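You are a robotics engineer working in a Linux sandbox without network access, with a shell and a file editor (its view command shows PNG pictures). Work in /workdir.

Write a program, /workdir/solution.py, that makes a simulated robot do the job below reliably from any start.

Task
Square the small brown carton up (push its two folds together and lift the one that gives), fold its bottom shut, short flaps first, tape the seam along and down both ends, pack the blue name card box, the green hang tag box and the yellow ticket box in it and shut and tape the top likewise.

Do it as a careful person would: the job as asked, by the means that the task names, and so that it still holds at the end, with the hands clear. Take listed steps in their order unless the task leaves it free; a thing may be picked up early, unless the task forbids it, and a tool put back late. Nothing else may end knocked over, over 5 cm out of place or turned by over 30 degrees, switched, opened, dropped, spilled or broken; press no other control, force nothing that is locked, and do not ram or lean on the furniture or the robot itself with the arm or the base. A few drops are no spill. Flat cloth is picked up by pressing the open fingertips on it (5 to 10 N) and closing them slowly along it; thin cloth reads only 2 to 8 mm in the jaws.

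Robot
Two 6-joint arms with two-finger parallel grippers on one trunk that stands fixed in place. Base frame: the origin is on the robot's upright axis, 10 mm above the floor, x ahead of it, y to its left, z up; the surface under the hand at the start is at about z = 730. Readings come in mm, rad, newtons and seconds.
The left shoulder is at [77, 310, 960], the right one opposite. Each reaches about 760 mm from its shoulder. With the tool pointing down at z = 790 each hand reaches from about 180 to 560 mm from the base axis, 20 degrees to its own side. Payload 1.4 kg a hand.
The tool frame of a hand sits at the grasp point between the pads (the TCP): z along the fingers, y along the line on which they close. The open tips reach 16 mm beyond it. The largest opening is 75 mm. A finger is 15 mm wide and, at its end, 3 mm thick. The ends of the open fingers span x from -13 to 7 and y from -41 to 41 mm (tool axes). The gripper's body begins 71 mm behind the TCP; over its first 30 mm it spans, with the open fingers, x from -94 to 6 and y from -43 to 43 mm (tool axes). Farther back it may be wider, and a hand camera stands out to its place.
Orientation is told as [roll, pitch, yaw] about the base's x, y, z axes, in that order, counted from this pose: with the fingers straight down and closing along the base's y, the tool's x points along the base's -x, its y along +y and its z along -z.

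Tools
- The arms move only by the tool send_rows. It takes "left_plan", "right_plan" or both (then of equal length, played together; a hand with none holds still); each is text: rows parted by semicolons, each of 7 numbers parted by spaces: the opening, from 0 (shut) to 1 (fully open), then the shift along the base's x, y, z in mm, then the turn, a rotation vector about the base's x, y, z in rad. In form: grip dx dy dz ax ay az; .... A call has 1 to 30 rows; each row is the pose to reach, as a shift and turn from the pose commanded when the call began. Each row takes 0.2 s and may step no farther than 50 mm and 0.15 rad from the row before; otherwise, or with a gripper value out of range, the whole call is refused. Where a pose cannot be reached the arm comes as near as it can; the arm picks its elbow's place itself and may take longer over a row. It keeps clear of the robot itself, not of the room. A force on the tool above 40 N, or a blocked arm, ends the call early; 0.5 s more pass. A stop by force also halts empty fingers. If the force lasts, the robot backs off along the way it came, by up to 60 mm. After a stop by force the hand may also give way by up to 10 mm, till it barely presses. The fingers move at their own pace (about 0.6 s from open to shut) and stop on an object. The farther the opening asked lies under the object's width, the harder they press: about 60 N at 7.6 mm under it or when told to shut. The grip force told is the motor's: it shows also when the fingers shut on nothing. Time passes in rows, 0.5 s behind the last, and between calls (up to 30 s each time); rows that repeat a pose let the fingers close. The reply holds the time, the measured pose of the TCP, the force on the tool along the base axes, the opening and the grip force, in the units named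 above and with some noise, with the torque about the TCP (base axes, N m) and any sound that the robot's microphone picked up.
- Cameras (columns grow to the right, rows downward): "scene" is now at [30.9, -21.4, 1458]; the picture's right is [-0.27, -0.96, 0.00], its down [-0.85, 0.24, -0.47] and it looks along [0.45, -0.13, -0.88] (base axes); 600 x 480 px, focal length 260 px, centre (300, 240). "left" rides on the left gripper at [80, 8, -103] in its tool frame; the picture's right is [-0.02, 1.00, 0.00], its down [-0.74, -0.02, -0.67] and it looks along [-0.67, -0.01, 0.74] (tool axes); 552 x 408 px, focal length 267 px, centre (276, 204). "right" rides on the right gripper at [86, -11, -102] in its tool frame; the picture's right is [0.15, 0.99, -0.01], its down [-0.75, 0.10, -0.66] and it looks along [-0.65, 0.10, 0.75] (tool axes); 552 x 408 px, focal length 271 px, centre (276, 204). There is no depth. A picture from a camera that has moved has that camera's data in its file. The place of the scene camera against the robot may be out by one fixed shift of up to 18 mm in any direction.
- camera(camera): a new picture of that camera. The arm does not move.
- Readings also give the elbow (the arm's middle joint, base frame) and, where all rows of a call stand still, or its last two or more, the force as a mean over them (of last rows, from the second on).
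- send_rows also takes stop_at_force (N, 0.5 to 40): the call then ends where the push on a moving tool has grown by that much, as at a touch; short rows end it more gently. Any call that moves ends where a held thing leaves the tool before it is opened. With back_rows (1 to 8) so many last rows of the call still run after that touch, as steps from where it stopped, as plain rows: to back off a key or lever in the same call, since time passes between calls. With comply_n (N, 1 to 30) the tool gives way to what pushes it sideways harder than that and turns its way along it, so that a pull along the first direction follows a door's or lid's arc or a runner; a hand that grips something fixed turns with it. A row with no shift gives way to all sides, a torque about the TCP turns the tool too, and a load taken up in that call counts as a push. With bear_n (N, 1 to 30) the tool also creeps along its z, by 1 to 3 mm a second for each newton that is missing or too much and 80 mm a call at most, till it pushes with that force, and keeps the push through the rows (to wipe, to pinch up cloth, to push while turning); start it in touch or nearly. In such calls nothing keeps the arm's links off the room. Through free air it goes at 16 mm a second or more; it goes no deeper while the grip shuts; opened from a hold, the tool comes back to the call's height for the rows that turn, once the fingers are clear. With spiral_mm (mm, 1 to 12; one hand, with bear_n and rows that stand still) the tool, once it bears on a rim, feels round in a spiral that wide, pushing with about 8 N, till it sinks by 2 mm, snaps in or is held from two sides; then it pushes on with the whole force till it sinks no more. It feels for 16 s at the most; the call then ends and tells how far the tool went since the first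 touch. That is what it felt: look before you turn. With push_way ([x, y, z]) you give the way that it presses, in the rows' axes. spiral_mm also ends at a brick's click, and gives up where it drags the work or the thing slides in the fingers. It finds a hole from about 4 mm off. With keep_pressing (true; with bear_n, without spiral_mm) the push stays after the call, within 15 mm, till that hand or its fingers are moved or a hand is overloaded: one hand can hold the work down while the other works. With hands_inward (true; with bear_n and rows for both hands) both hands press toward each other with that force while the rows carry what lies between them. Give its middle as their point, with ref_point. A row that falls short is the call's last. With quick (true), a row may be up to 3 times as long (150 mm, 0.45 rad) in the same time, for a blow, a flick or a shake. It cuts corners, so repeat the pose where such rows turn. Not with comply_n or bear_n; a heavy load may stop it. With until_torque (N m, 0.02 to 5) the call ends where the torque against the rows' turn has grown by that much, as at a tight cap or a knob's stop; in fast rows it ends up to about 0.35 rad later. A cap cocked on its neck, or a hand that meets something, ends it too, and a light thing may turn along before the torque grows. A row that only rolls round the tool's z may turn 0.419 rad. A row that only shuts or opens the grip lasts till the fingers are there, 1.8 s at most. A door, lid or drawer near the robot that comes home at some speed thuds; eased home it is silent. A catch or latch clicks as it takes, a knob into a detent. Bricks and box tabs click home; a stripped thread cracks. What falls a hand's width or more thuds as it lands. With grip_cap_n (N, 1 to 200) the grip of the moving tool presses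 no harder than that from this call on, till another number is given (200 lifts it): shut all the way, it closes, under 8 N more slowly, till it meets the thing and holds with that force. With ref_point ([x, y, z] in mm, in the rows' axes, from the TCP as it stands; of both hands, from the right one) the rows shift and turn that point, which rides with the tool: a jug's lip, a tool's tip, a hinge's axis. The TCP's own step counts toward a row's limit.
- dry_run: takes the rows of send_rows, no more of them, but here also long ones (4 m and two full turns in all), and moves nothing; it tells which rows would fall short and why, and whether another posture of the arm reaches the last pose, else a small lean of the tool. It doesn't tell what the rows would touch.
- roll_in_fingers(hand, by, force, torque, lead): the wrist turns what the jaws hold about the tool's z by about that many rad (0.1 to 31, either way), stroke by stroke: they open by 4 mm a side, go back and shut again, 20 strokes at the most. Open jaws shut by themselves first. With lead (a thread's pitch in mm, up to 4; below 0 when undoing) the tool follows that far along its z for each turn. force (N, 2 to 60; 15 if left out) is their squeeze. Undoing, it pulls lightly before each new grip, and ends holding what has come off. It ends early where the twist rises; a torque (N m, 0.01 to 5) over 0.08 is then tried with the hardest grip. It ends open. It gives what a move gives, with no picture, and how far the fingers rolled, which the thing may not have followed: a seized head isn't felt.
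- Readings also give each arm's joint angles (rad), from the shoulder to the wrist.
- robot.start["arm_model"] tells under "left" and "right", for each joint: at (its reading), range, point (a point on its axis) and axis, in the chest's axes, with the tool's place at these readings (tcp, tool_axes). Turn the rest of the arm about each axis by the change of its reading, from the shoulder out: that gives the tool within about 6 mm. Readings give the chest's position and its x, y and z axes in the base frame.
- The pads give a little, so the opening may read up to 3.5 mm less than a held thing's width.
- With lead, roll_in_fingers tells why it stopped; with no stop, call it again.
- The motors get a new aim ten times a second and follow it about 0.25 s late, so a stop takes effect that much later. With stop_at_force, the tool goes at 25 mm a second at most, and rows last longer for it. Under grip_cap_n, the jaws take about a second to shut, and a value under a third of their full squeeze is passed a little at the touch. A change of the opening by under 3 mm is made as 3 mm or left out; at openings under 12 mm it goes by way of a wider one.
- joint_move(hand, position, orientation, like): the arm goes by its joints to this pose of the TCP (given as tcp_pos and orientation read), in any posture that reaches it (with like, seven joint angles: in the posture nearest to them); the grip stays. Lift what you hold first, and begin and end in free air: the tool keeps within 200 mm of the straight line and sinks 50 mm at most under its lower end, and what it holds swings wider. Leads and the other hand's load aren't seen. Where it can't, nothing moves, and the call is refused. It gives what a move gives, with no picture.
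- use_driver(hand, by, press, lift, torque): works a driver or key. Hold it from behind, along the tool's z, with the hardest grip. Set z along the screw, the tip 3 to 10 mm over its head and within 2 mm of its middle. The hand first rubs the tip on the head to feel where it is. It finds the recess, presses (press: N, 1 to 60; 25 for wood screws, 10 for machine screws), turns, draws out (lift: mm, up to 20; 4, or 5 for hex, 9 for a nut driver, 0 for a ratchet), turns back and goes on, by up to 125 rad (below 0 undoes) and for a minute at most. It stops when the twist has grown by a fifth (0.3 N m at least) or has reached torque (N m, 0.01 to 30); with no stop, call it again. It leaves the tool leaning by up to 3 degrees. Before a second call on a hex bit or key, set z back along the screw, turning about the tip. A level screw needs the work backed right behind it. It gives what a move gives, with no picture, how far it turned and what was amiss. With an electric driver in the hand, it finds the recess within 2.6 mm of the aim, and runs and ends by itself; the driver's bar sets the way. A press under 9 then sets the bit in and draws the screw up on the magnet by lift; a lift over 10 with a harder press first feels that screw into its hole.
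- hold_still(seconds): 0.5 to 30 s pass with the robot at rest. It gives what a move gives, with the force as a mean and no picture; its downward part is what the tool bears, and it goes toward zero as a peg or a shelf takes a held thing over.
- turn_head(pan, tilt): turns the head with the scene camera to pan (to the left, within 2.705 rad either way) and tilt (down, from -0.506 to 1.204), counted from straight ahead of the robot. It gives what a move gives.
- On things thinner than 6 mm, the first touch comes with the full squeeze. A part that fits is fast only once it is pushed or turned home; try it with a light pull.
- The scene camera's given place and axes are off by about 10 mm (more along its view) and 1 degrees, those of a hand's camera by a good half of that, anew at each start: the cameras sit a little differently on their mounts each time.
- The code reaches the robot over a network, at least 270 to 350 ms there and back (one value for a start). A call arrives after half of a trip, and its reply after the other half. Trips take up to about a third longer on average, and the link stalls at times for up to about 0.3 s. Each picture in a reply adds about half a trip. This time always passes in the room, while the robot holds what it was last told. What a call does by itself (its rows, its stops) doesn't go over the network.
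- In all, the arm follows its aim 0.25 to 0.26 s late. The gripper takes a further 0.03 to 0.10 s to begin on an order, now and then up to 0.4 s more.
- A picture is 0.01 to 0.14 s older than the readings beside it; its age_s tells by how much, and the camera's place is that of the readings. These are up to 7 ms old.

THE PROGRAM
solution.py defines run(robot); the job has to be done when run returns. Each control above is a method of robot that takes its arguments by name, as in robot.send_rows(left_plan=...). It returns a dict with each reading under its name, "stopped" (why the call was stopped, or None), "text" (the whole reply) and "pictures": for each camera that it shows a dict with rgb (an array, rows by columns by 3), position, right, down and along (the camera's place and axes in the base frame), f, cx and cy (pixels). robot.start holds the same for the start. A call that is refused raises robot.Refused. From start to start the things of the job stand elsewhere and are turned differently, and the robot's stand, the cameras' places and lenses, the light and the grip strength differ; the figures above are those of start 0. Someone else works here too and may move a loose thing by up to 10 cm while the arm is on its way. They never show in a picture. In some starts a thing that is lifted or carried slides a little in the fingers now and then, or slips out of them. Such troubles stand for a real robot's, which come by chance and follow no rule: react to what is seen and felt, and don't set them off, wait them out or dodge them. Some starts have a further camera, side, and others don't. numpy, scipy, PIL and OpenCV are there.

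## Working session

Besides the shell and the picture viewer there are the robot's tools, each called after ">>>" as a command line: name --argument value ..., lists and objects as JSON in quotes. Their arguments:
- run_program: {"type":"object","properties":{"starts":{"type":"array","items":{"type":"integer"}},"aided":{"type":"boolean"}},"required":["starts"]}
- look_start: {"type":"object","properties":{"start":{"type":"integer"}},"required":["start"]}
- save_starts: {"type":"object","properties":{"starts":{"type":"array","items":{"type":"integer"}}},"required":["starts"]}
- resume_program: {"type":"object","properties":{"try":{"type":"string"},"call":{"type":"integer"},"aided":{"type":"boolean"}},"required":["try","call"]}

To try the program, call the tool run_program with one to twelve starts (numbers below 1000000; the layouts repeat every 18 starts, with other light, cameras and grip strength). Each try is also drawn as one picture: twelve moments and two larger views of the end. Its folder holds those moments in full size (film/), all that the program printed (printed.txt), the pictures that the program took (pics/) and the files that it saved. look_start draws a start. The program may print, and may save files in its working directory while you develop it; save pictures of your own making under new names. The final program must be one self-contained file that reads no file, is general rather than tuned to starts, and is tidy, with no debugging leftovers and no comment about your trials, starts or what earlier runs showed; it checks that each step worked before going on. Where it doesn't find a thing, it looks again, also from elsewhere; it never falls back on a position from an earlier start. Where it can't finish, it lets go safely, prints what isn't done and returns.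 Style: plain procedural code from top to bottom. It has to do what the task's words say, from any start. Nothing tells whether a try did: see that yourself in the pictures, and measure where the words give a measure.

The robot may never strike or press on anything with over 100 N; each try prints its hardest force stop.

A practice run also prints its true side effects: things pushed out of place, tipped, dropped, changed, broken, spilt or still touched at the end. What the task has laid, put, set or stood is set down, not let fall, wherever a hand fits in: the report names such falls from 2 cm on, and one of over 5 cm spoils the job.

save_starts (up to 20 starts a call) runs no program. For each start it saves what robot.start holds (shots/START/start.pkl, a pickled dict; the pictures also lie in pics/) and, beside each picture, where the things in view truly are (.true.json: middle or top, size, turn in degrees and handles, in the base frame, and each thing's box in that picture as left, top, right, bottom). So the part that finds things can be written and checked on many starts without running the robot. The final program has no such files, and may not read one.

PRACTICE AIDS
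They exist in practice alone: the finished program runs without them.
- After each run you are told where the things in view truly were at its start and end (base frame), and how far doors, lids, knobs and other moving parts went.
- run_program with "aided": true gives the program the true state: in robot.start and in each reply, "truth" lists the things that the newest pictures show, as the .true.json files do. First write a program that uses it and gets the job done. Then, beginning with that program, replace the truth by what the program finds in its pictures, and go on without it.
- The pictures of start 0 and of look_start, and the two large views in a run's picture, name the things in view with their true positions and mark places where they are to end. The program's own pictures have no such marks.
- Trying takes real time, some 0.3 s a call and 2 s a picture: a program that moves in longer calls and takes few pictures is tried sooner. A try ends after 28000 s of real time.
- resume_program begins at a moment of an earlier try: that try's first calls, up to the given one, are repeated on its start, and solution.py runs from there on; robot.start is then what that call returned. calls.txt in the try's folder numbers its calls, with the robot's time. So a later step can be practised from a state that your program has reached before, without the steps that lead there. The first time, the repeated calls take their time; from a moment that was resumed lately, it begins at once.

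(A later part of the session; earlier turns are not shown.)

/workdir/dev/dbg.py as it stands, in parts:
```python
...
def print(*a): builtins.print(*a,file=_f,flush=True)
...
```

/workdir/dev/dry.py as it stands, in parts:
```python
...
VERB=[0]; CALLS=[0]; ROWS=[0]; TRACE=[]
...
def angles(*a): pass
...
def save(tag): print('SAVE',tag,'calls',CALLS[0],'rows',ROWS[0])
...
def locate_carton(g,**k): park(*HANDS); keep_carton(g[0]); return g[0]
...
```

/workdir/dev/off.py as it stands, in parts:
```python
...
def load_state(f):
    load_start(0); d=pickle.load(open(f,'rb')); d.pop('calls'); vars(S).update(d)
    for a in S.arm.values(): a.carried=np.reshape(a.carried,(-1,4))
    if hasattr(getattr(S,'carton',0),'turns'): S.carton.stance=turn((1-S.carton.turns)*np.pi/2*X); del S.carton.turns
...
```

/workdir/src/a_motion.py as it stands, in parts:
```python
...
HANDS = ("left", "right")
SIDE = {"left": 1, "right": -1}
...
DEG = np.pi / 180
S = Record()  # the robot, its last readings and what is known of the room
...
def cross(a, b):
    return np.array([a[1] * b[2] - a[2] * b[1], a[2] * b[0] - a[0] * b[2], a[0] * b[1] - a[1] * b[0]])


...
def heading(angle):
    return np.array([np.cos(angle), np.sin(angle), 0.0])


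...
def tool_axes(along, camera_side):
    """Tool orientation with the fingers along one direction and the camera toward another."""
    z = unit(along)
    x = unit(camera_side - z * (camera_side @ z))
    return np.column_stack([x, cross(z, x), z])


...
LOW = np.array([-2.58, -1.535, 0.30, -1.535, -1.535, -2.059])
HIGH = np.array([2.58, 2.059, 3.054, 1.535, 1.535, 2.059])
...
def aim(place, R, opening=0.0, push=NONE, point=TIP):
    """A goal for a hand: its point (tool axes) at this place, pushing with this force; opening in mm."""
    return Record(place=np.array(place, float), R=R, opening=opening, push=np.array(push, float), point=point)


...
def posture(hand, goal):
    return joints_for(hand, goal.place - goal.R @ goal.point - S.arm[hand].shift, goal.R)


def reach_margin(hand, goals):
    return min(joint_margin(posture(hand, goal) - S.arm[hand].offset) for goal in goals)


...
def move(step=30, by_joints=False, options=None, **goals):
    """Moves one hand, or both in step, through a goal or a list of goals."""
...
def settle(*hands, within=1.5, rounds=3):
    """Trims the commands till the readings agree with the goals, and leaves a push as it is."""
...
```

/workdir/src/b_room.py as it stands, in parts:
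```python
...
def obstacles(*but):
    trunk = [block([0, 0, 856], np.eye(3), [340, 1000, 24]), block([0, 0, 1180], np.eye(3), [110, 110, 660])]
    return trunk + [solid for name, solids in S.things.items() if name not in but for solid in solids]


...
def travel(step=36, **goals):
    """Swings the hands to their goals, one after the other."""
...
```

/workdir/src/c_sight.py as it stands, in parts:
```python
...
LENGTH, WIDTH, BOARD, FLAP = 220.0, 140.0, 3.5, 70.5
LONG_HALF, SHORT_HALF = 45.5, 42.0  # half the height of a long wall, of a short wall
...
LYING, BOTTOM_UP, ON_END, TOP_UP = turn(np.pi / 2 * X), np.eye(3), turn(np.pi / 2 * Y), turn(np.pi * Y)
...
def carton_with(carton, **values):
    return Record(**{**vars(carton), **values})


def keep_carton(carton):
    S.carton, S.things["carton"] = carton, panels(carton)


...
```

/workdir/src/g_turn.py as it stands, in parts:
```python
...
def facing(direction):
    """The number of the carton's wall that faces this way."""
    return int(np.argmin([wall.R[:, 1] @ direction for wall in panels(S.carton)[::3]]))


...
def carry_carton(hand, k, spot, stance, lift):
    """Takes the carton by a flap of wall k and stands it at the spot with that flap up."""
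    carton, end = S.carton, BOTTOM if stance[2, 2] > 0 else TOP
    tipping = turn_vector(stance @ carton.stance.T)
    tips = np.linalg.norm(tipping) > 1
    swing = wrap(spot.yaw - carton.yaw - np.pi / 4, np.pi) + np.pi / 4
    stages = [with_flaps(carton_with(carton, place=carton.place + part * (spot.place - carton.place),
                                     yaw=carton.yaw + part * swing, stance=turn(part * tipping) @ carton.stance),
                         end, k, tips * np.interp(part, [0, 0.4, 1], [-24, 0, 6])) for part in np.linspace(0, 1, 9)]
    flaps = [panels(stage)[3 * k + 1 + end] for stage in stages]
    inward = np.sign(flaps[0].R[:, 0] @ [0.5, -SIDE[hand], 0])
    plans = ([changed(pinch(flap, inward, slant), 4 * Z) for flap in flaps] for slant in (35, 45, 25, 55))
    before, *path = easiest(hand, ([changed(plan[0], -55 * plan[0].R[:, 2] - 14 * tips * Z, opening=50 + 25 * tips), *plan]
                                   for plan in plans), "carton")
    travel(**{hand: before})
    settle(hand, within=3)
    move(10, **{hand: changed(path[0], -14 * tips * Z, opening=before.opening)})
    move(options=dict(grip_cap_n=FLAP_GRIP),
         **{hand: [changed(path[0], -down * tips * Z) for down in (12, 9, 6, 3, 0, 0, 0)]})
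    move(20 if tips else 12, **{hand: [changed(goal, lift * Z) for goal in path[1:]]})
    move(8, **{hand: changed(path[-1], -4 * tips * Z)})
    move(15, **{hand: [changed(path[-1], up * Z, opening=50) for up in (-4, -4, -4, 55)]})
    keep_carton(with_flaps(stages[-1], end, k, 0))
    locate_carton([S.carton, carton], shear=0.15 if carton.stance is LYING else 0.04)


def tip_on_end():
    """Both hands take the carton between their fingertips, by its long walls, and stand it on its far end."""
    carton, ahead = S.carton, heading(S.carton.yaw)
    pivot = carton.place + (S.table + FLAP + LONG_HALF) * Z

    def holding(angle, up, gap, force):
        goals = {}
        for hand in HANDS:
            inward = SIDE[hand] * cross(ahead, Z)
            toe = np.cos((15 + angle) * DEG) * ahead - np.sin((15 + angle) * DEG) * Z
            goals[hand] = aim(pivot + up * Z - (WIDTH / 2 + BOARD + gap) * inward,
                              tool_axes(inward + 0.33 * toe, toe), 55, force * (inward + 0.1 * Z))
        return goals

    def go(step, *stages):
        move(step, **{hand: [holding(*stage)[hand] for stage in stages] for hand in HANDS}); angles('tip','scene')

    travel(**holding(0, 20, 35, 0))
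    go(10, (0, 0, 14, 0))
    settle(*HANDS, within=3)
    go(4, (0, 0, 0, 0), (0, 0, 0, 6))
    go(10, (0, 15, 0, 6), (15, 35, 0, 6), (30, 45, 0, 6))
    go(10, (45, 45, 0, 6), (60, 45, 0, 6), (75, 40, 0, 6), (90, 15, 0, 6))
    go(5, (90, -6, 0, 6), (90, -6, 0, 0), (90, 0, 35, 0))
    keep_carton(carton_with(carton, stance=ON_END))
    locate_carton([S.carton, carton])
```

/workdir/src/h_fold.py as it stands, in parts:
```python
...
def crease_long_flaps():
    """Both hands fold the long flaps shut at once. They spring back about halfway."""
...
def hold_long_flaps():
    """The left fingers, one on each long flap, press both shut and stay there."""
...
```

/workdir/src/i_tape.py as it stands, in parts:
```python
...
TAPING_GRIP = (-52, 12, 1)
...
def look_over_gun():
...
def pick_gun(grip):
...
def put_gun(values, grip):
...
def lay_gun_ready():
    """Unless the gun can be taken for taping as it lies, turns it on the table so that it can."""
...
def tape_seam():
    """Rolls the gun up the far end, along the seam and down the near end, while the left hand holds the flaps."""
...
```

```bash
cd /workdir && cat src/i_tape.py; cat dev/dbg.py; cat dev/b.sh; cat dev/e23.py dev/e24.py dev/e25.py
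```

```text
# ---------------------------------------------------------------- handling the tape gun

GUN_WEIGHT, GUN_MIDDLE = 4.5, np.array([15.0, -8, 0])
GUN_BALLS = np.array([*([x, -17, 0, 16] for x in range(-140, -20, 25)), [100, -35, 0, 32], [135, -45, 0, 28],
                      *(np.r_[ROLL + 27 * heading(k * np.pi / 3), 32] for k in range(6))])
# Grips on the handle: how far along it, the fingers' tilt toward the roll, and the camera's side.
TAPING_GRIP = (-52, 12, 1)
CARRYING_GRIPS = [(-72, tilt, -1) for tilt in (10, 22, 34, 44)]


def gun_grasp(values, grip):
    (place, R), (along, tilt, side) = gun_lying(values), grip
    return aim(place + R @ [along, HANDLE.middle[1], -2],
               tool_axes(np.sin(tilt * DEG) * R[:, 0] - np.cos(tilt * DEG) * Z, side * R[:, 0]), 60, point=-6 * X)


def gun_in_hand(grip):
    """The roller's place and the gun's axes in the tool's frame."""
    grasp, (place, R) = gun_grasp(NONE, grip), gun_lying(NONE)
    return Record(roller=grasp.point + (place + ROLLER - grasp.place) @ grasp.R, axes=grasp.R.T @ R)


def grip_margin(values, grip):
    grasp = gun_grasp(values, grip)
    return reach_margin("right", [grasp, changed(grasp, 70 * Z)]) / DEG


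def look_over_gun():
    for attempt in range(2):
        for goal in viewpoints("right", gun_lying(S.gun)[0], 3, (250, 310), 50 * DEG):
            travel(right=goal)
            if note_gun([look("right")]):
                return
        look_round()
    raise Failed("the tape gun is not found")


def pick_gun(grip):
    grasp = gun_grasp(S.gun, grip)
    travel(right=changed(grasp, 70 * Z))
    settle("right", within=2)
    move(10, right=grasp)
    settle("right", within=2)
    move(options=dict(grip_cap_n=200), right=[changed(grasp, opening=0)] * 5)
    del S.things["gun"]
    place, R = gun_lying(S.gun)
    take_up("right", GUN_WEIGHT, place + R @ GUN_MIDDLE, place + GUN_BALLS[:, :3] @ R.T, GUN_BALLS[:, 3])
    S.held = gun_in_hand(grip)
    move(12, right=changed(grasp, 70 * Z, opening=0))


def put_gun(values, grip):
    put = changed(gun_grasp(values, grip), opening=0)
    travel(22, right=changed(put, 60 * Z))
    settle("right", within=3)
    move(8, right=put)
    let_go("right")
    move(12, right=[put] + [changed(put, up * Z, opening=60) for up in (0, 0, 0, 70)])
    keep_gun(values)


def lay_gun_ready():
    """Unless the gun can be taken for taping as it lies, turns it on the table so that it can."""
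    look_over_gun()
    S.gun_home, S.gun_grip = S.gun, None
    if grip_margin(S.gun, TAPING_GRIP) > 6:
        return
    S.gun_grip = max(CARRYING_GRIPS, key=lambda grip: min(10, grip_margin(S.gun, grip)))
    solids = obstacles("gun") + [floor_area(S.folding.place, S.folding.yaw, -300, 300, -140, 140)]

    def score(values):
        place, R = gun_lying(values)
        shape = np.c_[place + GUN_BALLS[:, :3] @ R.T, GUN_BALLS[:, 3]]
        room = [grip_margin(values, TAPING_GRIP) - 12, grip_margin(values, S.gun_grip) - 12, gap_to(shape, solids) - 30,
                inland(shape[2:]).min() - 35]
        return 10 * np.minimum(room, 0).sum() - np.linalg.norm((values - S.gun) * [1, 1, 120])

    ready = best_by_trial(score, [250, -700, -2.6], [600, -330, 1.8]); print('ready', S.gun, ready, score(ready), S.gun_grip)
    pick_gun(S.gun_grip)
    put_gun(ready, S.gun_grip)


def roller_at(place, way, pitch, push=NONE):
    """The gun's roller at this place, the handle leading along the way and raised by pitch."""
    x = -np.cos(pitch * DEG) * way - np.sin(pitch * DEG) * Z
    z = cross(Z, way)
    return aim(place, np.column_stack([x, cross(z, x), z]) @ S.held.axes.T, 0, push, S.held.roller)


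# ---------------------------------------------------------------- taping

# The roller's track is measured from the seam's middle: along the top, round the stepped edge and down the end wall.
EDGE_RADIUS = 6.5
TRACK_RADIUS = EDGE_RADIUS + ROLLER_RADIUS
TOP_END = LENGTH / 2 + BOARD - EDGE_RADIUS
END = TOP_END + np.pi / 2 * TRACK_RADIUS - EDGE_RADIUS  # END + d lies d below the top
ROLLING_FORCE = 6.5


def on_track(track, force=0.0, gap=0.0, steeper=0):
    top, way = S.seam.top, S.seam.way
    angle = np.clip((abs(track) - TOP_END) / TRACK_RADIUS, 0, np.pi / 2)
    out = np.cos(angle) * Z + np.sign(track) * np.sin(angle) * way
    core = top + np.clip(track, -TOP_END, TOP_END) * way - max(EDGE_RADIUS, abs(track) - END) * Z
    pitch = np.interp(track, [-END - 30, -END, -45, TOP_END, END + 30, END + 57], [83, 72, 70, 38, 36, 41])
    return roller_at(core + (TRACK_RADIUS + gap) * out, way, pitch + steeper, -force * out)


def roll(*tracks, force=ROLLING_FORCE, gap=0.0):
    """Tells whether tape was heard coming off the roll on the way."""
    S.heard = ""
    for track in tracks:
        move(6, right=on_track(track, force, gap))
        settle("right", within=2.5, rounds=2); rep('%d F%.0f %s'%(track,force,(S.arm['right'].goal.place-S.carton.place-(S.table+(165 if upper_end()==BOTTOM else 98))*Z)@np.c_[S.seam.way,Z]//1))
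    return "rip" in S.heard


def press_on(track):
    """Sets the roller on the carton and presses till the tape sticks. The touch tells where the face is."""
    roll(track, force=0, gap=5)
    stuck = False
    for force in (2, ROLLING_FORCE, 8.5):
        stuck |= roll(track, force=force)
        goal = S.arm["right"].goal
        S.seam.top = S.seam.top + goal.push * ((where("right", goal.point) - goal.place) @ goal.push) / force ** 2
        if stuck and force >= ROLLING_FORCE:
            return
    raise Failed("the tape does not stick")


def round_edge(start, limit, landing):
    """Pressing, the soft arm would shoot over the edge. So it creeps up till more tape comes, and goes round free."""
    roll(start)
    for track in np.linspace(start + 7, limit, 6):
        if roll(track):
            break
    move(6, right=[on_track(track)] + [on_track(t, gap=8) for t in np.linspace(track + 5, landing - 5, 6)])
    press_on(landing)


def steadying(gun_goals):
    """The left fingertips on the taped seam, clear of the right arm as it goes through its goals."""
    right_arm = np.vstack([laden_at("right", goal) for goal in gun_goals])
    solids = obstacles("carton")

    def goal(v):
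        return aim(S.seam.top + v[0] * S.seam.way, chain("left", [-0.5, 0, np.pi / 2, *v[1:]])[1], 20)

    def score(v):
        goals = [goal(v), changed(goal(v), 40 * Z)]
        shape = np.vstack([shape_at("left", g)[:-2] for g in goals])
        return min(gap_between(shape, right_arm), gap_to(shape[:28], solids), 4 * reach_margin("left", goals) / DEG,
                   -800 * goals[0].R[2, 2] - 740)

    return goal(best_by_trial(score, [-40, 0.6, -0.9, -2], [10, 2, 0.9, 2]))


def cut_tape(track):
    """Tilts the gun till its blade meets the wall."""
    S.heard = ""
    for steeper in range(6, 31, 4):
        move(6, right=on_track(track, 6, 0.45 * max(0, steeper - 8), steeper)); rep('cut %d'%steeper)
        if "snap" in S.heard:
            move(8, right=[changed(S.arm["right"].goal, push=NONE), on_track(track, gap=25, steeper=steeper)])
            return
    raise Failed("the tape is not cut")


def tape_seam():
    """Rolls the gun up the far end, along the seam and down the near end, while the left hand holds the flaps."""
    holding = changed(S.arm["left"].goal, push=NONE)
    way = -heading(wrap(S.carton.yaw, np.pi))
    S.seam = Record(top=S.carton.place + where("left")[2] * Z, way=way)
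    travel(22, right=on_track(-TOP_END - 5, gap=35, steeper=-6))
    roll(-END, -END - 52, force=0, gap=10)
    press_on(-END - 52)
    round_edge(-END - 34, -END - 12, -88)
    roll(-62, -41); save('top')
    move(12, left=[holding, changed(holding, 20 * Z + 10 * way), changed(holding, 35 * Z + 20 * way + 150 * cross(way, Z))])
    park("left")
    roll(-10, 20, 50, 75)
    steady = steadying([on_track(track) for track in np.linspace(75, END + 57, 4)])
    travel(left=changed(steady, 40 * Z))
    settle("left", within=3)
    move(6, left=[steady, changed(steady, push=-19 * Z)]); rep('held','scene'); save('steady')
    round_edge(81, 105, END + 32)
    roll(END + 45, END + 57); save('down')
    cut_tape(END + 57)
    move(15, right=on_track(END - 8, gap=50, steeper=20))
    move(12, left=[steady, changed(steady, 60 * Z)])
    park("left")

# ---- debug layer (development only)
import builtins, pickle, copy
np.set_printoptions(precision=2,suppress=True,linewidth=200)
_f=open('out.txt','w'); DATA=[]; VERB=[1]; CALLS=[0]
def print(*a): builtins.print(*a,file=_f,flush=True)
class Spy:
    def __init__(s,r): s.r=r; s.start=r.start; s.Refused=r.Refused; s.truth=r.start.get('truth')
    def __getattr__(s,n):
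        def f(**k):
            o=getattr(s.r,n)(**k); CALLS[0]+=1; s.truth=o.get('truth',s.truth); return o
        return f
def things():
    T=S.robot.truth; return (T['things'] if isinstance(T,dict) else T) or []
def truth(name):
    for t in things():
        if t['name']==name: return t
def pic(c): return S.robot.camera(camera=c)['pictures'][c]
def angles(tag='',*cams):
    for c in cams: pic(c)
    o=[]
    for t in things():
        n=t['name']
        if 'now' in t and 'carton' in n:
            if abs(t['now'])>1.5 and n[-9:] not in('back wall','ight wall'): o.append(''.join(w[0] for w in n.split()[3:])+'=%.0f'%t['now'])
            elif n.endswith('back wall'): o.append('sh=%.0f'%(180-t['now']))
        elif n=='small brown carton' or (n=='red tape gun' and t['tilt']>2): o.append('%s%s y%.0f t%.0f'%(n[0].upper(),np.array(t['centre']).astype(int),t['yaw'],t['tilt']))
        elif 'tape' in n and 'gun' not in n: o.append(str(t))
    print('##',CALLS[0],tag,S.now['time_s'],' '.join(sorted(o)))
_play=play
def play(paths,**o):
    ok=_play(paths,**o)
    ex=[l for l in S.now['text'].split('\n') if not l.startswith(('left_','right_','time_s','chest','head','left joints','right joints')) and 'stops so far' not in l]
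    if not ok or ex: print('NOTE',CALLS[0],S.now['stopped'],ex)
    for h,p in paths.items():
        g=p[-1]; m=[np.minimum(q-LOW,HIGH-q) for q in (posture(h,x)-S.arm[h].offset for x in p)]; m=np.min(m,0)
        if m.min()<0.02: print('LIMIT',CALLS[0],h,m)
        if VERB[0]: print('  ',CALLS[0],h[0],g.place.round(0),'err',(where(h,g.point)-g.place).round(1),'F',np.round(S.now[h+'_force']))
    return ok
def save(tag):
    pickle.dump({k:v for k,v in vars(S).items() if k not in('robot',)}|{'calls':CALLS[0]},open('state_%s.pkl'%tag,'wb')); print('SAVED',tag,'call',CALLS[0])
def restore(robot,blob):
    import base64,zlib
    d=pickle.loads(zlib.decompress(base64.b64decode(blob))); CALLS[0]=d.pop('calls'); vars(S).update(d); S.robot=robot; S.heard=""
    for a in S.arm.values(): a.carried=np.reshape(a.carried,(-1,4))
    if hasattr(getattr(S,'carton',0),'turns'): S.carton.stance=turn((1-S.carton.turns)*np.pi/2*X); del S.carton.turns
def run(robot):
    import traceback
    robot=Spy(robot)
    try:
        if 'BLOB' in globals(): restore(robot,BLOB)
        else: wake(robot)
        main(robot)
    except Exception: print(''.join([l for l in traceback.format_exc().splitlines(True) if '^^' not in l and '~~' not in l][-9:])); S.SEEN=SEEN; save('crash')
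_easiest=easiest
def easiest(hand,plans,*t):
    plans=list(plans); p=_easiest(hand,plans,*t); print('   easiest',hand,[i for i,x in enumerate(plans) if x is p],'of',len(plans),'%.0f'%ease(hand,p,obstacles(*t))); return p
def lean(s,t,u): return tool_axes(s*u*np.sin(t*DEG)-Z*np.cos(t*DEG),-cross(Z,u))

def snap(tag,v,c):
    im=cv2.resize(v.rgb.astype(np.uint8),None,fx=2,fy=2,interpolation=cv2.INTER_CUBIC)
    for s in panels(c):
        for p in project(v,corners(s)): cv2.circle(im,tuple(np.round(p*2+.5).astype(int)),1,(255,0,0),-1)
    x,y=(2*project(v,c.place+(S.table+100)*Z)).astype(int)
    cv2.imwrite('see_%03d_%s.png'%(CALLS[0],tag),im[max(0,y-170):y+170,max(0,x-220):x+220,::-1])
_look=look; SEEN={}
def look(n): SEEN[n]=_look(n); return SEEN[n]
_locate=locate_carton
def locate_carton(g,**k):
    try: c=_locate(g,**k)
    finally: angles('located')
    print('SEE',c.place[:2].round(),'yaw %.1f shear %.1f'%(c.yaw/DEG,c.shear/DEG),(c.flaps/DEG).round().astype(int).tolist(),'share %.2f'%refit_carton([SEEN['scene']],c,radii=(2,))[1]); snap('c',SEEN['scene'],c); return c
def felt(hand):
    """force that the tip exerts, from joint deflection (friction not removed)"""
    q=read_joints(hand); L=chain(hand,q); tau=(joints_for(hand,*S.arm[hand].command)-q)*STIFFNESS; p=L[0]+L[1]@S.arm[hand].goal.point
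    J=np.array([torques(L,e,p) for e in np.eye(3)]).T; w=1/((FRICTION+LOAD_FRICTION*np.abs(own_weight(L)))*STIFFNESS)
    return np.linalg.lstsq(J*w[:,None],tau*w,rcond=None)[0]
def true_carton():
    t=truth('small brown carton'); w=[x for x in things() if x['name'].endswith('wall')]
    if not t or not w: return None
    sh=(180-w[0]['now'] if 'back' in w[0]['name'] else w[0]['now'])*DEG; yaw=t['yaw']*DEG
    return carton_with(S.carton,yaw=yaw,shear=sh,place=np.r_[t['centre'][:2],0]+70*heading(yaw+sh*np.sign(S.carton.stance[2,2])))
def rep(tag,*cams):
    angles(tag,*cams); t=-heading(wrap(S.carton.yaw,np.pi)); A=np.column_stack([t,cross(Z,t),Z]); o=S.carton.place+(S.table+(165 if upper_end()==BOTTOM else 98))*Z
    print('      roller',((where('right',S.held.roller)-o)@A).round(),'F',(felt('right')@A).round(1),'L',((where('left')-o)@A).round(),(felt('left')@A).round(1))
#!/bin/bash
# usage: b.sh eN [state.pkl]  -> solution.py (experiment build)
cd /workdir
cat src/[a-y]_*.py dev/dbg.py > solution.py
if [ -n "$2" ]; then python3 -c "
import zlib,base64,pickle
b=open('$2','rb').read(); print('BLOB=',base64.b64encode(zlib.compress(b)))
import sys; sys.stderr.write('resume at call %d\n'%pickle.loads(b)['calls'])" >> solution.py; fi
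cat dev/$1.py >> solution.py
python3 -m py_compile solution.py && rm -rf __pycache__
def main(robot):
    VERB[0]=0; S.taping=Record(place=np.array([452,70,0.]),yaw=0.0); S.folding=Record(place=np.array([415,10,0.]),yaw=-np.pi/2)
    carry_carton('left',facing(X),S.taping,BOTTOM_UP,6); save('T')
    crease_long_flaps(); save('creased')
    hold_long_flaps(); save('held')
def main(robot):
    VERB[0]=0
    lay_gun_ready(); look_over_gun(); print(S.gun,truth('red tape gun')); pick_gun(TAPING_GRIP); save('gun')
    hold_long_flaps(); save('held')
    tape_seam(); angles('end','scene'); save('taped')
    put_gun(S.gun,TAPING_GRIP); park('right'); angles('end','scene'); save('put')
def main(robot):
    VERB[0]=0
    tape_seam(); angles('end','scene'); save('taped')
    put_gun(S.gun,TAPING_GRIP); locate_carton([S.carton]); save('put')
    tip_on_end(); save('end')
    carry_carton('left',facing(X),S.folding,TOP_UP,25); save('over')
```

```bash
cd /workdir && cat dev/s12.py; cat dev/dry.py; cat dev/o.sh dev/t.sh dev/show.sh; ls runs | tail -20
```

```text
exec(open('dev/off.py').read())
from multiprocessing import Pool
def terms(v):
    place,yaw=np.r_[v[:2],0],v[2]; E={}
    def low(k,x): E[k]=min(E.get(k,99),x)
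    S.held=gun_in_hand(TAPING_GRIP); S.arm['right'].carried=np.c_[S.held.roller+(GUN_BALLS[:,:3]-ROLLER)@S.held.axes.T,GUN_BALLS[:,3]]
    for h in (165,98):
        SH=[]; S.seam=Record(top=place+(S.table+h)*Z,way=-heading(yaw))
        for g in [on_track(-END-52,gap=8),on_track(-END-30),on_track(-END,gap=8),on_track(TOP_END),on_track(END+30,gap=8),on_track(END+57),on_track(END+57,steeper=16)]:
            q=posture('right',g); sh=laden('right',q,22); SH.append(sh); m=np.minimum(q-LOW,HIGH-q)
            low('j%d'%m.argmin(),m.min()/DEG); low('reach',32*(q[2]-.24)*abs(q[2]-.24))
            low('trunk',(gap_to(sh[:-8],obstacles(*S.things))-10)/2); low('leaf',gap_to(sh,S.things['leaflet'])/2); low('self',(gap_between(sh[:-16],sh[-8:])-5)/2)
        u=heading(yaw)
        for n,g,o in (('fork',aim(S.seam.top-35*u,tool_axes(u-1.2*Z,-u),38),SH[:3]),('steady',aim(S.seam.top+25*u,chain('left',[-0.5,0,np.pi/2,*v[3:]])[1],20),SH[3:])):
            q=posture('left',g); q=q+torques(chain('left',q),-19*Z,g.place)/STIFFNESS
            low(n,(gap_between(balls('left',q,20),np.vstack(o))-25)/2); low(n+'R',reach_margin('left',[g,changed(g,40*Z)])/DEG); low(n+'R',joint_margin(q)/DEG+3)
        low('slant',50-np.arccos(-g.R[2,2])/DEG)
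        for hd in HANDS:
            w=-SIDE[hd]*cross(Z,u); low('crease'+hd[0],reach_margin(hd,[aim(S.seam.top-a*w+b*Z,tool_axes(np.cos(sl*DEG)*w-np.sin(sl*DEG)*Z,-Z)) for a,b,sl in ((100,50,25),(20,0,42))])/DEG)
    P=rim(floor_area(place,yaw,-114,114,-74,74)); low('edge',(inland(P).min()+inland(rim(floor_area(place,yaw,-60,60,-20,20))).min()-54+20)/4); low('cleaf',gap_to(np.c_[P,0*P[:,0]],S.things['leaflet'])/2)
    return E
def job(i):
    T=load_start(i); S.table=T['red tape gun']['foot_top_z'][0] if 'red tape gun' in T else 740
    try: find_table(look('scene'))
    except Failed as e: return i,str(e)
    def f(v): E=np.array(list(terms(v).values())); return -np.log(np.exp(-np.maximum(E,-150)/3).sum())*3
    v=best_by_trial(f,[400,-150,-40*DEG,0.8,-.7,-2],[540,140,15*DEG,2,.5,2],250); E=terms(v)
    L=S.things['leaflet'][0]
    return i,v[:2].round(),round(v[2]/DEG),v[3:],{k:round(x) for k,x in E.items() if x<min(E.values())+7},'edge',MAP[np.argmax(S.inland[:,300]>0),0,0],'leaf corner',(L.middle+L.R@[-10,210,-145])[:2].round()
with Pool() as P:
    for r in P.map(job,[0,1,2,6,8,9,10,12]): print(*r)
"""usage: dry.py eN state.pkl : plays the experiment on an ideal kinematic robot, reporting limits and small gaps"""
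import sys
exec(open('/workdir/dev/off.py').read())
VERB=[0]; CALLS=[0]; ROWS=[0]; TRACE=[]
def readings():
    now=dict(S.now,stopped=None,text='heard: rip, snap')
    for h in HANDS:
        p,R=chain(h,S.arm[h].wanted)[:2]
        now[h+'_tcp_pos']=p; now[h+'_orientation']=Rotation.from_matrix(R@TOOL_DOWN).as_euler('xyz')
    return now
class Dry:
    truth=None
    def send_rows(s,**k): CALLS[0]+=1; ROWS[0]+=max(k.get(h+'_plan','').count(';')+1 for h in HANDS); return readings()
    def turn_head(s,**k): return readings()
    def hold_still(s,**k): return readings()
def caller():
    f=sys._getframe(2); o=[]
    while f and len(o)<2:
        if f.f_code.co_name not in('move','play','<module>'): o.append('%s:%d'%(f.f_code.co_name,f.f_lineno))
        f=f.f_back
    return ' '.join(o)
def full_shape(h,g):
    s=shape_at(h,g); c=S.arm[h].carried
    if len(c): s=np.vstack([np.c_[g.place-g.R@g.point+c[:,:3]@g.R.T,c[:,3]],s])
    return s
_play=play
def play(paths,**o):
    w={}
    def low(k,v): w[k]=min(w.get(k,1e9),v)
    for gs in zip(*paths.values()):
        G={h:S.arm[h].goal for h in HANDS}|dict(zip(paths,gs)); sh={h:full_shape(h,G[h]) for h in HANDS}; TRACE.append((CALLS[0],sh,dict(S.things)))
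        low('arms',gap_between(sh['left'],sh['right'])-15)
        for h in paths:
            q=posture(h,G[h])-S.arm[h].offset; m=np.minimum(q-LOW,HIGH-q)/DEG; low(h[0]+' j%d'%m.argmin(),m.min()-5)
            s=shape_at(h,G[h]); low(h[0]+' trunk',gap_to(sh[h][:-8],obstacles(*S.things))-25); low(h[0]+' self',gap_between(sh[h][:-16],s[-8:])-5)
            low(h[0]+' table',(s[6:,2]-s[6:,3]).min()-S.table)
            for n,t in S.things.items(): low(h[0]+' '+n,gap_to(s[8:-8] if n!='leaflet' else sh[h][:-8],t))
    bad={k:round(v) for k,v in w.items() if v<0}
    if bad: print('   !',CALLS[0],caller(),bad)
    return _play(paths,**o)
def angles(*a): pass
def rep(*a): pass
def pic(*a): pass
def felt(h): return NONE
def truth(n): return None
def save(tag): print('SAVE',tag,'calls',CALLS[0],'rows',ROWS[0])
def look(n): return None
def note_gun(v): return True
def note_box(v,n): return True
def locate_carton(g,**k): park(*HANDS); keep_carton(g[0]); return g[0]
def sketch(items,out='/workdir/dev/m1.png'):
    """items: entries of TRACE; top, front and side views"""
    ims=[]
    for _,sh,things in items:
        row=[]
        for A,o in ((np.array([-Y,-X,Z]),(220,290)),(np.array([-Y,-Z,-X]),(220,470)),(np.array([X,-Z,-Y]),(60,470))):
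            im=np.full((300,460 if o[0]>100 else 360,3),255,np.uint8); P=lambda p:np.round(p@A[:2].T/3+o).astype(np.int32); L=[]
            for n,t in list(things.items())+[('trunk',obstacles(*S.things))]:
                for s in t: L.append((s.middle@A[2]-(2000 if n=='trunk' else 0),'p',cv2.convexHull(P(corners(s))),{'carton':(200,150,90),'gun':(230,60,60),'trunk':(225,225,225)}.get(n,(170,200,170))))
            for h in HANDS:
                for k,b in enumerate(sh[h]): L.append((b[:3]@A[2],'b',b,(255,120,0) if k<len(sh[h])-41 else (120,120,255) if h=='left' else (110,110,110)))
            for _,k,d,c in sorted(L,key=lambda l:l[0]):
                if k=='p': cv2.fillConvexPoly(im,d,c); cv2.polylines(im,[d],True,(0,0,0))
                else: cv2.circle(im,tuple(P(d[:3])),max(1,int(d[3]/3)),c,-1); cv2.circle(im,tuple(P(d[:3])),max(1,int(d[3]/3)),(0,0,0),1)
            row.append(im)
        ims.append(np.hstack(row))
    tile(ims,1,out)
if __name__=='__main__' and len(sys.argv)>2:
    load_state(sys.argv[2]); S.robot=Dry(); exec(compile(open('/workdir/dev/%s.py'%sys.argv[1]).read(),sys.argv[1],'exec')); main(S.robot); print('calls',CALLS[0],'rows',ROWS[0])
    if len(sys.argv)>3: sketch([[t for t in TRACE if t[0]<=int(c)][-1] for c in sys.argv[3:]])
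#!/bin/bash
# prints out.txt of all tries of the last run (or run number $1)
n=${1:-$(ls -d /workdir/runs/* | tail -1 | sed 's/.*\/\([0-9]*\)_.*/\1/')}
for d in /workdir/runs/${n}*; do echo "== $(basename $d)"; grep -E "${G:-.}" $d/out.txt | tail -${T:-200} | cut -c1-${W:-200}; done
#!/bin/bash
W=400 /workdir/dev/o.sh $1 | sed 's/ L \[.*//;s/R\[[^]]*\] y[-0-9]* t[0-9]*//;s/[a-z]*f=90 *//g;s/lw=[0-9]* *//;s/NOTE [0-9]* None//' | tr '\n' '~' | sed 's/~  *roller/ roller/g' | tr '~' '\n'
#!/bin/bash
# usage: show.sh cols scale [glob] [skip] ; montage of the last run's pictures -> dev/m1.png
d=${RUN:-$(ls -d /workdir/runs/* | tail -1)}
python3 -c "
import sys,glob; sys.path.insert(0,'/workdir/dev')
from mont import mont
import os; os.system('rm -f /workdir/dev/m1.png'); mont(sorted(glob.glob('$d/pics/${3:-*}.png'))[${4:-3:}],'/workdir/dev/m1.png',$1,$2,${CROP:-(50,40,550,380)})"
036_start22
037_start22
038_start22
039_start22
040_start22
041_start22
042_start22
043_start22
044_start22
045_start22
046_start22
047_start22
048_start4
049_start22
050_start22
051_start22
052_start22
053_start22
054_start22
055_start22
```

View /workdir/dev/m2.png

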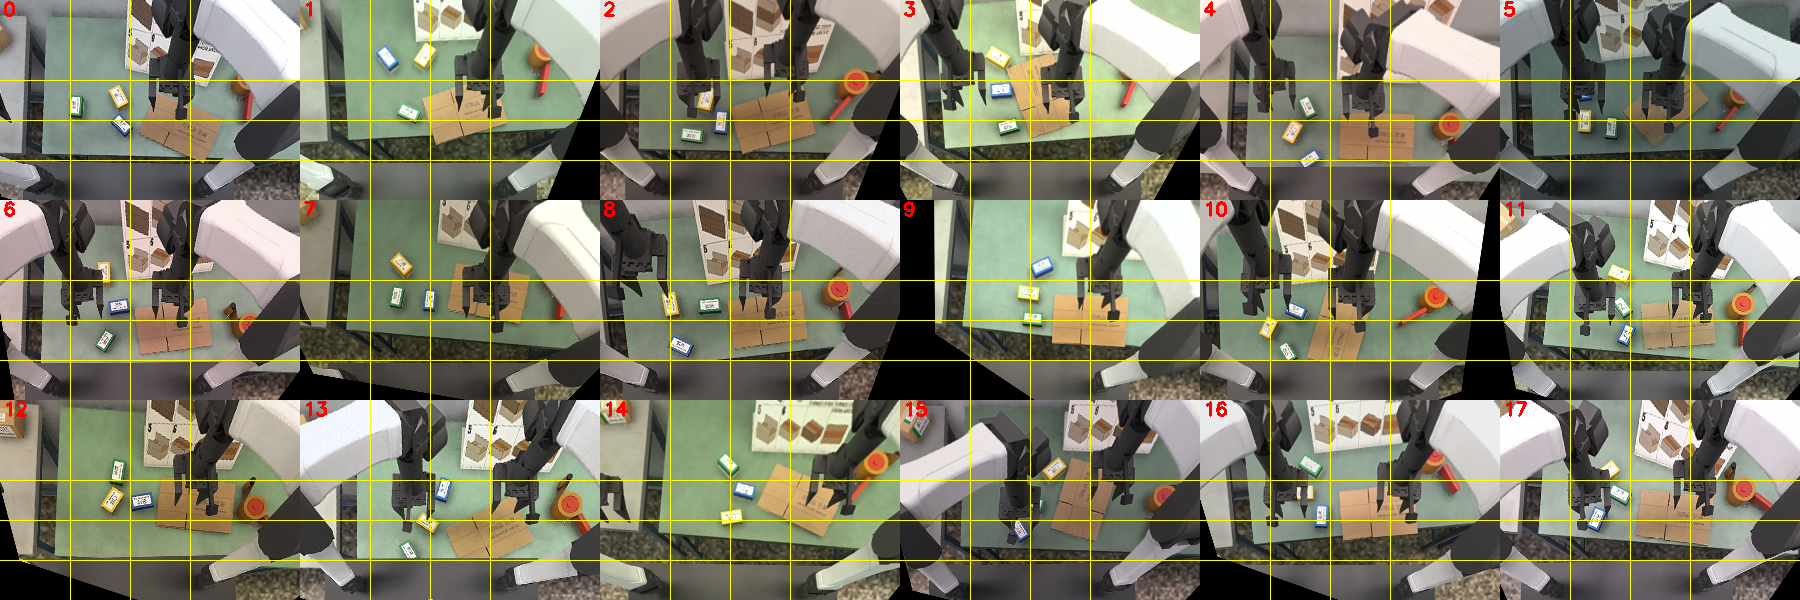

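```bash
cd /workdir && nproc && sed -i 's/block(\[0, 0, 1180\], np.eye(3), \[110, 110, 660\])/block([0, 0, 1180], np.eye(3), [60, 60, 660])/' src/b_room.py && sed -i 's/\[83, 72, 70, 38, 36, 41\]/[83, 72, 70, 38, 38, 43]/' src/i_tape.py && sed -i 's/\[400,-150,-40\*DEG/[350,-150,-40*DEG/; s/for r in P.map(job,\[0,1,2,6,8,9,10,12\])/for r in P.map(job,[0,1,2,6,7,8,9,10,11,12,13,14,15,16,17])/' dev/s12.py && time python3 dev/s12.py; cat dev/off.py
```

```text
2
0 [432.  57.] -3 [ 1.27 -0.47 -0.32] {'reach': 13, 'trunk': 11, 'leaf': 14, 'j2': 13, 'steady': 17, 'steadyR': 18, 'slant': 18, 'creasel': 15} edge 209.0 leaf corner [649.  28.]
1 [443.  35.] -6 [ 1.17 -0.44 -0.28] {'reach': 16, 'trunk': 16, 'j2': 11, 'steady': 15, 'slant': 16, 'creasel': 13} edge 299.0 leaf corner [788.  75.]
2 [430.  72.] -2 [ 1.41 -0.53 -2.  ] {'reach': 10, 'trunk': 11, 'leaf': 12, 'j2': 15, 'steadyR': 16, 'creasel': 12} edge 233.0 leaf corner [589.  -7.]
6 [422.  87.] -1 [ 1.44 -0.42 -2.  ] {'reach': 8, 'trunk': 7, 'leaf': 12, 'creasel': 12} edge 200.0 leaf corner [598.  17.]
7 [436.  46.] -4 [ 1.23 -0.5  -0.13] {'reach': 15, 'trunk': 13, 'j2': 12, 'steadyR': 19, 'slant': 16, 'creasel': 14} edge 290.0 leaf corner [797. -33.]
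8 [419. -57.] -18 [ 1.24 -0.62  0.74] {'trunk': 4, 'leaf': 6, 'j2': 4, 'steady': 10, 'steadyR': 11, 'slant': 10, 'creasel': 8} edge 203.0 leaf corner [572. 114.]
9 [447.  31.] -6 [ 1.18 -0.41 -0.28] {'reach': 15, 'trunk': 17, 'j2': 11, 'steady': 15, 'slant': 18, 'creasel': 13, 'edge': 13} edge 314.0 leaf corner [ 713. -159.]
10 [425. -49.] -17 [ 1.07 -0.46 -0.33] {'trunk': 7, 'leaf': 7, 'j2': 5, 'steady': 8, 'slant': 12, 'creasel': 8} edge 200.0 leaf corner [572. 183.]
11 [436.  42.] -5 [ 1.4  -0.47 -1.95] {'reach': 15, 'trunk': 13, 'j2': 12, 'steady': 15, 'steadyR': 17, 'creasel': 14} edge 200.0 leaf corner [701. -57.]
12 [437.  49.] -5 [ 1.29 -0.5   0.31] {'reach': 16, 'trunk': 13, 'j2': 12, 'steady': 16, 'steadyR': 15, 'slant': 17, 'creasel': 14} edge 215.0 leaf corner [668. -66.]
13 [441.  40.] -5 [ 1.16 -0.46 -0.33] {'reach': 15, 'trunk': 15, 'j2': 12, 'steady': 18, 'slant': 15, 'creasel': 13} edge 206.0 leaf corner [ 653. -150.]
14 [446.  30.] -6 [ 1.15 -0.45 -0.28] {'reach': 15, 'trunk': 17, 'j2': 11, 'steady': 16, 'slant': 15, 'creasel': 14} edge 296.0 leaf corner [ 746. -108.]
15 [438.  50.] -4 [ 1.22 -0.48 -0.09] {'reach': 13, 'trunk': 14, 'j2': 13, 'steady': 19, 'steadyR': 19, 'slant': 16, 'creasel': 13} edge 248.0 leaf corner [ 744. -162.]
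16 [443.  36.] -6 [ 1.21 -0.45 -0.22] {'reach': 16, 'trunk': 16, 'j2': 12, 'steady': 18, 'steadyR': 17, 'slant': 17, 'creasel': 12, 'edge': 16} edge 305.0 leaf corner [742.  80.]
17 [442.  42.] -5 [ 1.22 -0.47 -0.17] {'reach': 14, 'trunk': 15, 'j2': 11, 'steadyR': 18, 'slant': 17, 'creasel': 15} edge 284.0 leaf corner [728. -10.]
"""offline helper: loads src parts into one namespace"""
import glob,pickle,json,sys
for f in sorted(glob.glob('/workdir/src/[a-y]_*.py')): exec(compile(open(f).read(),f,'exec'))
np.set_printoptions(precision=2,suppress=True,linewidth=200)
class Fake:
    def __init__(s,st): s.start=st
    def camera(s,camera): return s.start
def load_start(i):
    st=pickle.load(open(f'/workdir/shots/{i}/start.pkl','rb')); wake(Fake(st)); learn_cameras(); S.table=740; S.things={}
    T={}
    for f in glob.glob(f'/workdir/shots/{i}/pics/*.true.json'):
        for t in json.load(open(f))['things']: T[t['name']]=t
    return T
def tile(ims,cols,out='/workdir/dev/m1.png',scale=1):
    ims=[cv2.resize(np.clip(i,0,255).astype(np.uint8),None,fx=scale,fy=scale,interpolation=cv2.INTER_AREA if scale<1 else cv2.INTER_CUBIC) for i in ims]
    ims=[i if i.ndim==3 else np.dstack([i]*3) for i in ims]
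    h=max(i.shape[0] for i in ims); w=max(i.shape[1] for i in ims); M=np.zeros((h*((len(ims)+cols-1)//cols),w*cols,3),np.uint8)
    for k,i in enumerate(ims): M[k//cols*h:k//cols*h+i.shape[0],k%cols*w:k%cols*w+i.shape[1]]=i
    cv2.imwrite(out,M[...,::-1])
def draw(im,v,solids,col=(255,0,0),k=1):
    for s in solids:
        cv2.polylines(im,[cv2.convexHull(np.round(((project(v,corners(s))+0.5)*k-0.5)*16).astype(np.int32))],True,col,1,cv2.LINE_AA,4)
def load_views(d):
    load_start(0); V,T,S.camera=pickle.load(open(d+'/views.pkl','rb'))
    for _,v in V: v.rgb=v.rgb.astype(np.float32)
    return V,T
def load_state(f):
    load_start(0); d=pickle.load(open(f,'rb')); d.pop('calls'); vars(S).update(d)
    for a in S.arm.values(): a.carried=np.reshape(a.carried,(-1,4))
    if hasattr(getattr(S,'carton',0),'turns'): S.carton.stance=turn((1-S.carton.turns)*np.pi/2*X); del S.carton.turns
def load_pic(f,name='scene',joints=None):
    j=json.load(open(f[:-4]+'.json')); j['rgb']=cv2.imread(f)[...,::-1]; return j
def view_of(f,name='scene'):
    p=load_pic(f); S.robot=Fake({'pictures':{name:p}}); v=look(name); v.arms=[np.zeros((1,4))]; return v
def hand_view(f):
    name='left' if 'left' in f else 'right'; p=load_pic(f); c=S.camera[name]; R=picture_axes(p)@c.axes.T; t=np.array(p['position'])-R@c.place
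    v=view_of(f,name); v.joints=joints_for(name,t,R); return located(v)
def rectified(v,o,a,b,ra,rb,k=3):
    A,B=np.meshgrid(np.arange(*ra,1/k),np.arange(*rb,1/k)); im=np.clip(sample(v.rgb,project(v,o+A[...,None]*a+B[...,None]*b)),0,255).astype(np.uint8).copy()
    for x in range(int(np.ceil(ra[0]/10))*10,ra[1],10):
        u=int((x-ra[0])*k); cv2.line(im,(u,0),(u,8),(255,255,255))
        if x%20==0: cv2.putText(im,str(x),(u-10,20),0,0.35,(255,255,255))
    return im
real	1m16.220s
user	2m22.573s
sys	0m0.212s
```

```bash
cd /workdir && cat > dev/e28.py <<'E'
def main(robot):
    VERB[0]=0; S.taping=Record(place=np.array([432,55,0.]),yaw=-4*DEG); S.folding=Record(place=np.array([415,10,0.]),yaw=-np.pi/2)
    carry_carton('left',facing(X),S.taping,BOTTOM_UP,6); save('T')
    crease_long_flaps(); save('creased')
    lay_gun_ready(); look_over_gun(); pick_gun(TAPING_GRIP); save('gun')
    hold_long_flaps(); save('held')
    tape_seam(); angles('end','scene'); save('taped')
    put_gun(S.gun,TAPING_GRIP); locate_carton([S.carton]); save('put')
    tip_on_end(); save('end')
    carry_carton('left',facing(Z),S.folding,TOP_UP,25); save('over')
E
time python3 dev/dry.py e28 runs/036_start22/state_short.pkl
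```

```text
SAVE T calls 8 rows 113
   ! 18 push_through:43 crease_long_flaps:82 {'arms': -3, 'l carton': -6, 'r carton': -8}
   ! 19 crease_long_flaps:83 main:4 {'arms': -3, 'l carton': -6, 'r carton': -8}
SAVE creased calls 22 rows 277
ready [ 337.63 -542.58    0.12] [ 328.14 -545.45    0.3 ] -23.830411110841755 (-72, 10, -1)
SAVE gun calls 36 rows 428
SAVE held calls 44 rows 469
   ! 58 roll:114 tape_seam:179 {'arms': -1}
SAVE top calls 59 rows 601
   ! 59 tape_seam:180 main:7 {'arms': -1}
SAVE steady calls 67 rows 706
SAVE down calls 75 rows 745
   ! 78 tape_seam:191 main:7 {'l j3': -1}
   ! 79 travel:115 park:126 {'l j3': 0}
SAVE taped calls 80 rows 807
SAVE put calls 86 rows 912
   ! 88 travel:115 tip_on_end:68 {'r j3': -3}
   ! 90 go:66 tip_on_end:69 {'r j3': -6}
   ! 91 go:66 tip_on_end:71 {'l j3': -5, 'r j3': -6}
   ! 92 go:66 tip_on_end:72 {'l j3': -3, 'r j3': -3}
SAVE end calls 100 rows 1162
   ! 104 carry_carton:44 main:10 {'l carton': -16}
   ! 105 carry_carton:45 main:10 {'l carton': -22}
   ! 106 carry_carton:46 main:10 {'l carton': -22}
SAVE over calls 108 rows 1268
calls 108 rows 1268
real	0m4.068s
user	0m4.164s
sys	0m0.064s
```

```bash
cd /workdir && cat > dev/s13.py <<'E'
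exec(open('dev/off.py').read())
load_state('runs/036_start22/state_short.pkl')
for T,yaw in (((432,55),-4),((420,-55),-18),((447,30),-6),((422,87),0)):
  ahead=heading(yaw*DEG); pivot=np.r_[T,S.table+FLAP+LONG_HALF]
  for k in (0.33,0.45):
    o=[]
    for a in range(0,151,15):
        m=[]
        for hand in HANDS:
            inward = SIDE[hand] * cross(ahead, Z); toe = np.cos(a * DEG) * ahead - np.sin(a * DEG) * Z
            g=aim(pivot - (WIDTH / 2 + BOARD ) * inward, tool_axes(inward + k * toe, toe), 55)
            q=posture(hand,g); mm=np.minimum(q-LOW,HIGH-q); m.append((round(mm.min()/DEG),mm.argmin()))
        o.append('%d:%d(j%d)'%(a,*min(m)))
    print(T,k,*o)
E
python3 dev/s13.py
```

```text
(432, 55) 0.33 0:-26(j3) 15:-6(j3) 30:10(j3) 45:14(j4) 60:15(j4) 75:16(j4) 90:16(j4) 105:17(j4) 120:3(j3) 135:-15(j3) 150:-34(j3)
(432, 55) 0.45 0:-30(j3) 15:-5(j3) 30:13(j3) 45:22(j4) 60:22(j4) 75:22(j4) 90:22(j4) 105:22(j4) 120:4(j3) 135:-17(j3) 150:-40(j3)
(420, -55) 0.33 0:-42(j3) 15:-28(j3) 30:-9(j3) 45:11(j3) 60:16(j4) 75:16(j4) 90:16(j4) 105:15(j3) 120:-10(j3) 135:-36(j3) 150:-47(j3)
(420, -55) 0.45 0:-45(j3) 15:-28(j3) 30:-5(j3) 45:15(j2) 60:21(j2) 75:23(j4) 90:22(j4) 105:15(j3) 120:-13(j3) 135:-35(j3) 150:-46(j3)
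(447, 30) 0.33 0:-20(j3) 15:-6(j3) 30:10(j3) 45:16(j4) 60:16(j4) 75:16(j4) 90:16(j4) 105:16(j4) 120:1(j3) 135:-20(j3) 150:-47(j3)
(447, 30) 0.45 0:-24(j3) 15:-5(j3) 30:13(j3) 45:23(j4) 60:23(j4) 75:22(j4) 90:22(j4) 105:22(j4) 120:1(j3) 135:-24(j3) 150:-46(j3)
(422, 87) 0.33 0:-33(j3) 15:-2(j3) 30:12(j4) 45:13(j4) 60:14(j4) 75:15(j5) 90:16(j5) 105:17(j4) 120:5(j3) 135:-11(j3) 150:-26(j3)
(422, 87) 0.45 0:-38(j3) 15:-7(j3) 30:16(j3) 45:21(j4) 60:21(j4) 75:22(j4) 90:22(j4) 105:23(j4) 120:6(j3) 135:-11(j3) 150:-29(j3)
```

```bash
cd /workdir && sed -i 's/for T,yaw in .*/for T,yaw in (((400,0),0),((430,0),0),((460,0),0),((490,0),0),((440,30),4),((440,55),7),((420,-55),-8)):/; s/for k in (0.33,0.45)/for k in (0.33,)/' dev/s13.py && python3 dev/s13.py
```

```text
(400, 0) 0.33 0:-37(j3) 15:-19(j3) 30:3(j3) 45:20(j2) 60:24(j4) 75:21(j4) 90:19(j4) 105:16(j4) 120:14(j4) 135:11(j4) 150:-5(j3)
(430, 0) 0.33 0:-29(j3) 15:-11(j3) 30:10(j3) 45:25(j4) 60:23(j4) 75:21(j4) 90:18(j4) 105:16(j4) 120:14(j4) 135:11(j3) 150:-19(j3)
(460, 0) 0.33 0:-21(j3) 15:-4(j3) 30:16(j3) 45:25(j4) 60:23(j4) 75:20(j4) 90:18(j4) 105:16(j4) 120:14(j4) 135:-2(j3) 150:-31(j3)
(490, 0) 0.33 0:-14(j3) 15:3(j3) 30:22(j3) 45:24(j4) 60:22(j4) 75:20(j4) 90:18(j4) 105:16(j4) 120:14(j4) 135:-16(j3) 150:-33(j2)
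(440, 30) 0.33 0:-32(j3) 15:-14(j3) 30:8(j3) 45:25(j2) 60:23(j4) 75:21(j4) 90:18(j4) 105:16(j4) 120:14(j4) 135:-2(j3) 150:-31(j3)
(440, 55) 0.33 0:-36(j3) 15:-17(j3) 30:6(j3) 45:21(j2) 60:23(j4) 75:20(j4) 90:18(j4) 105:16(j4) 120:14(j4) 135:-14(j3) 150:-31(j3)
(420, -55) 0.33 0:-33(j3) 15:-15(j3) 30:7(j3) 45:25(j2) 60:24(j4) 75:21(j4) 90:19(j4) 105:16(j4) 120:14(j4) 135:11(j4) 150:-15(j3)
```

```bash
cd /workdir && python3 - <<'E'
s=open('src/g_turn.py').read()
i=s.index('def tip_on_end')
s=s[:i]+'''def tip_on_end():
    """Both hands take the carton between their fingertips, by its long walls, and stand it on its far end."""
    carton = S.carton
    end = carton_with(carton, place=carton.place * [1, 0, 0], yaw=0.0, stance=ON_END)

    def holding(hand, first, part, up, gap, force):
        ahead, angle = heading((1 - part) * carton.yaw), (first + 90 * part) * DEG
        pivot = carton.place + part * (end.place - carton.place) + (S.table + FLAP + LONG_HALF + up) * Z
        inward, toe = SIDE[hand] * cross(ahead, Z), np.cos(angle) * ahead - np.sin(angle) * Z
        return aim(pivot - (WIDTH / 2 + BOARD + gap) * inward, tool_axes(inward + 0.33 * toe, toe), 55,
                   force * (inward + 0.1 * Z))

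    first = max(range(25, 51, 5), key=lambda first: min(
        reach_margin(hand, [holding(hand, first, part, 0, gap, 0) for part in (0, 1) for gap in (0, 30)]) for hand in HANDS))

    def go(step, *stages):
        move(step, **{hand: [holding(hand, first, *stage) for stage in stages] for hand in HANDS}); angles('tip','scene')

    travel(**{hand: holding(hand, first, 0, 20, 30, 0) for hand in HANDS})
    go(10, (0, 0, 14, 0))
    settle(*HANDS, within=3)
    go(4, (0, 0, 0, 0), (0, 0, 0, 6))
    go(10, (0, 15, 0, 6), (0.15, 35, 0, 6), (0.3, 45, 0, 6))
    go(10, (0.5, 45, 0, 6), (0.7, 45, 0, 6), (0.85, 40, 0, 6), (1, 15, 0, 6))
    go(5, (1, -6, 0, 6), (1, -6, 0, 0), (1, 0, 30, 0))
    keep_carton(end)
    locate_carton([end, carton])
'''
s=s.replace("carton.stance is LYING","np.allclose(carton.stance, LYING)")
open('src/g_turn.py','w').write(s)
E
python3 dev/dry.py e28 runs/036_start22/state_short.pkl | tail -8; dev/b.sh e28 runs/036_start22/state_short.pkl
```

```text
   ! 93 go:67 tip_on_end:74 {'l carton': -9}
   ! 95 go:67 tip_on_end:75 {'l carton': -20}
SAVE end calls 98 rows 1155
   ! 102 carry_carton:44 main:10 {'l carton': -1}
   ! 103 carry_carton:45 main:10 {'l carton': -13}
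   ! 104 carry_carton:46 main:10 {'l carton': -17}
SAVE over calls 106 rows 1258
calls 106 rows 1258resume at call 143
```

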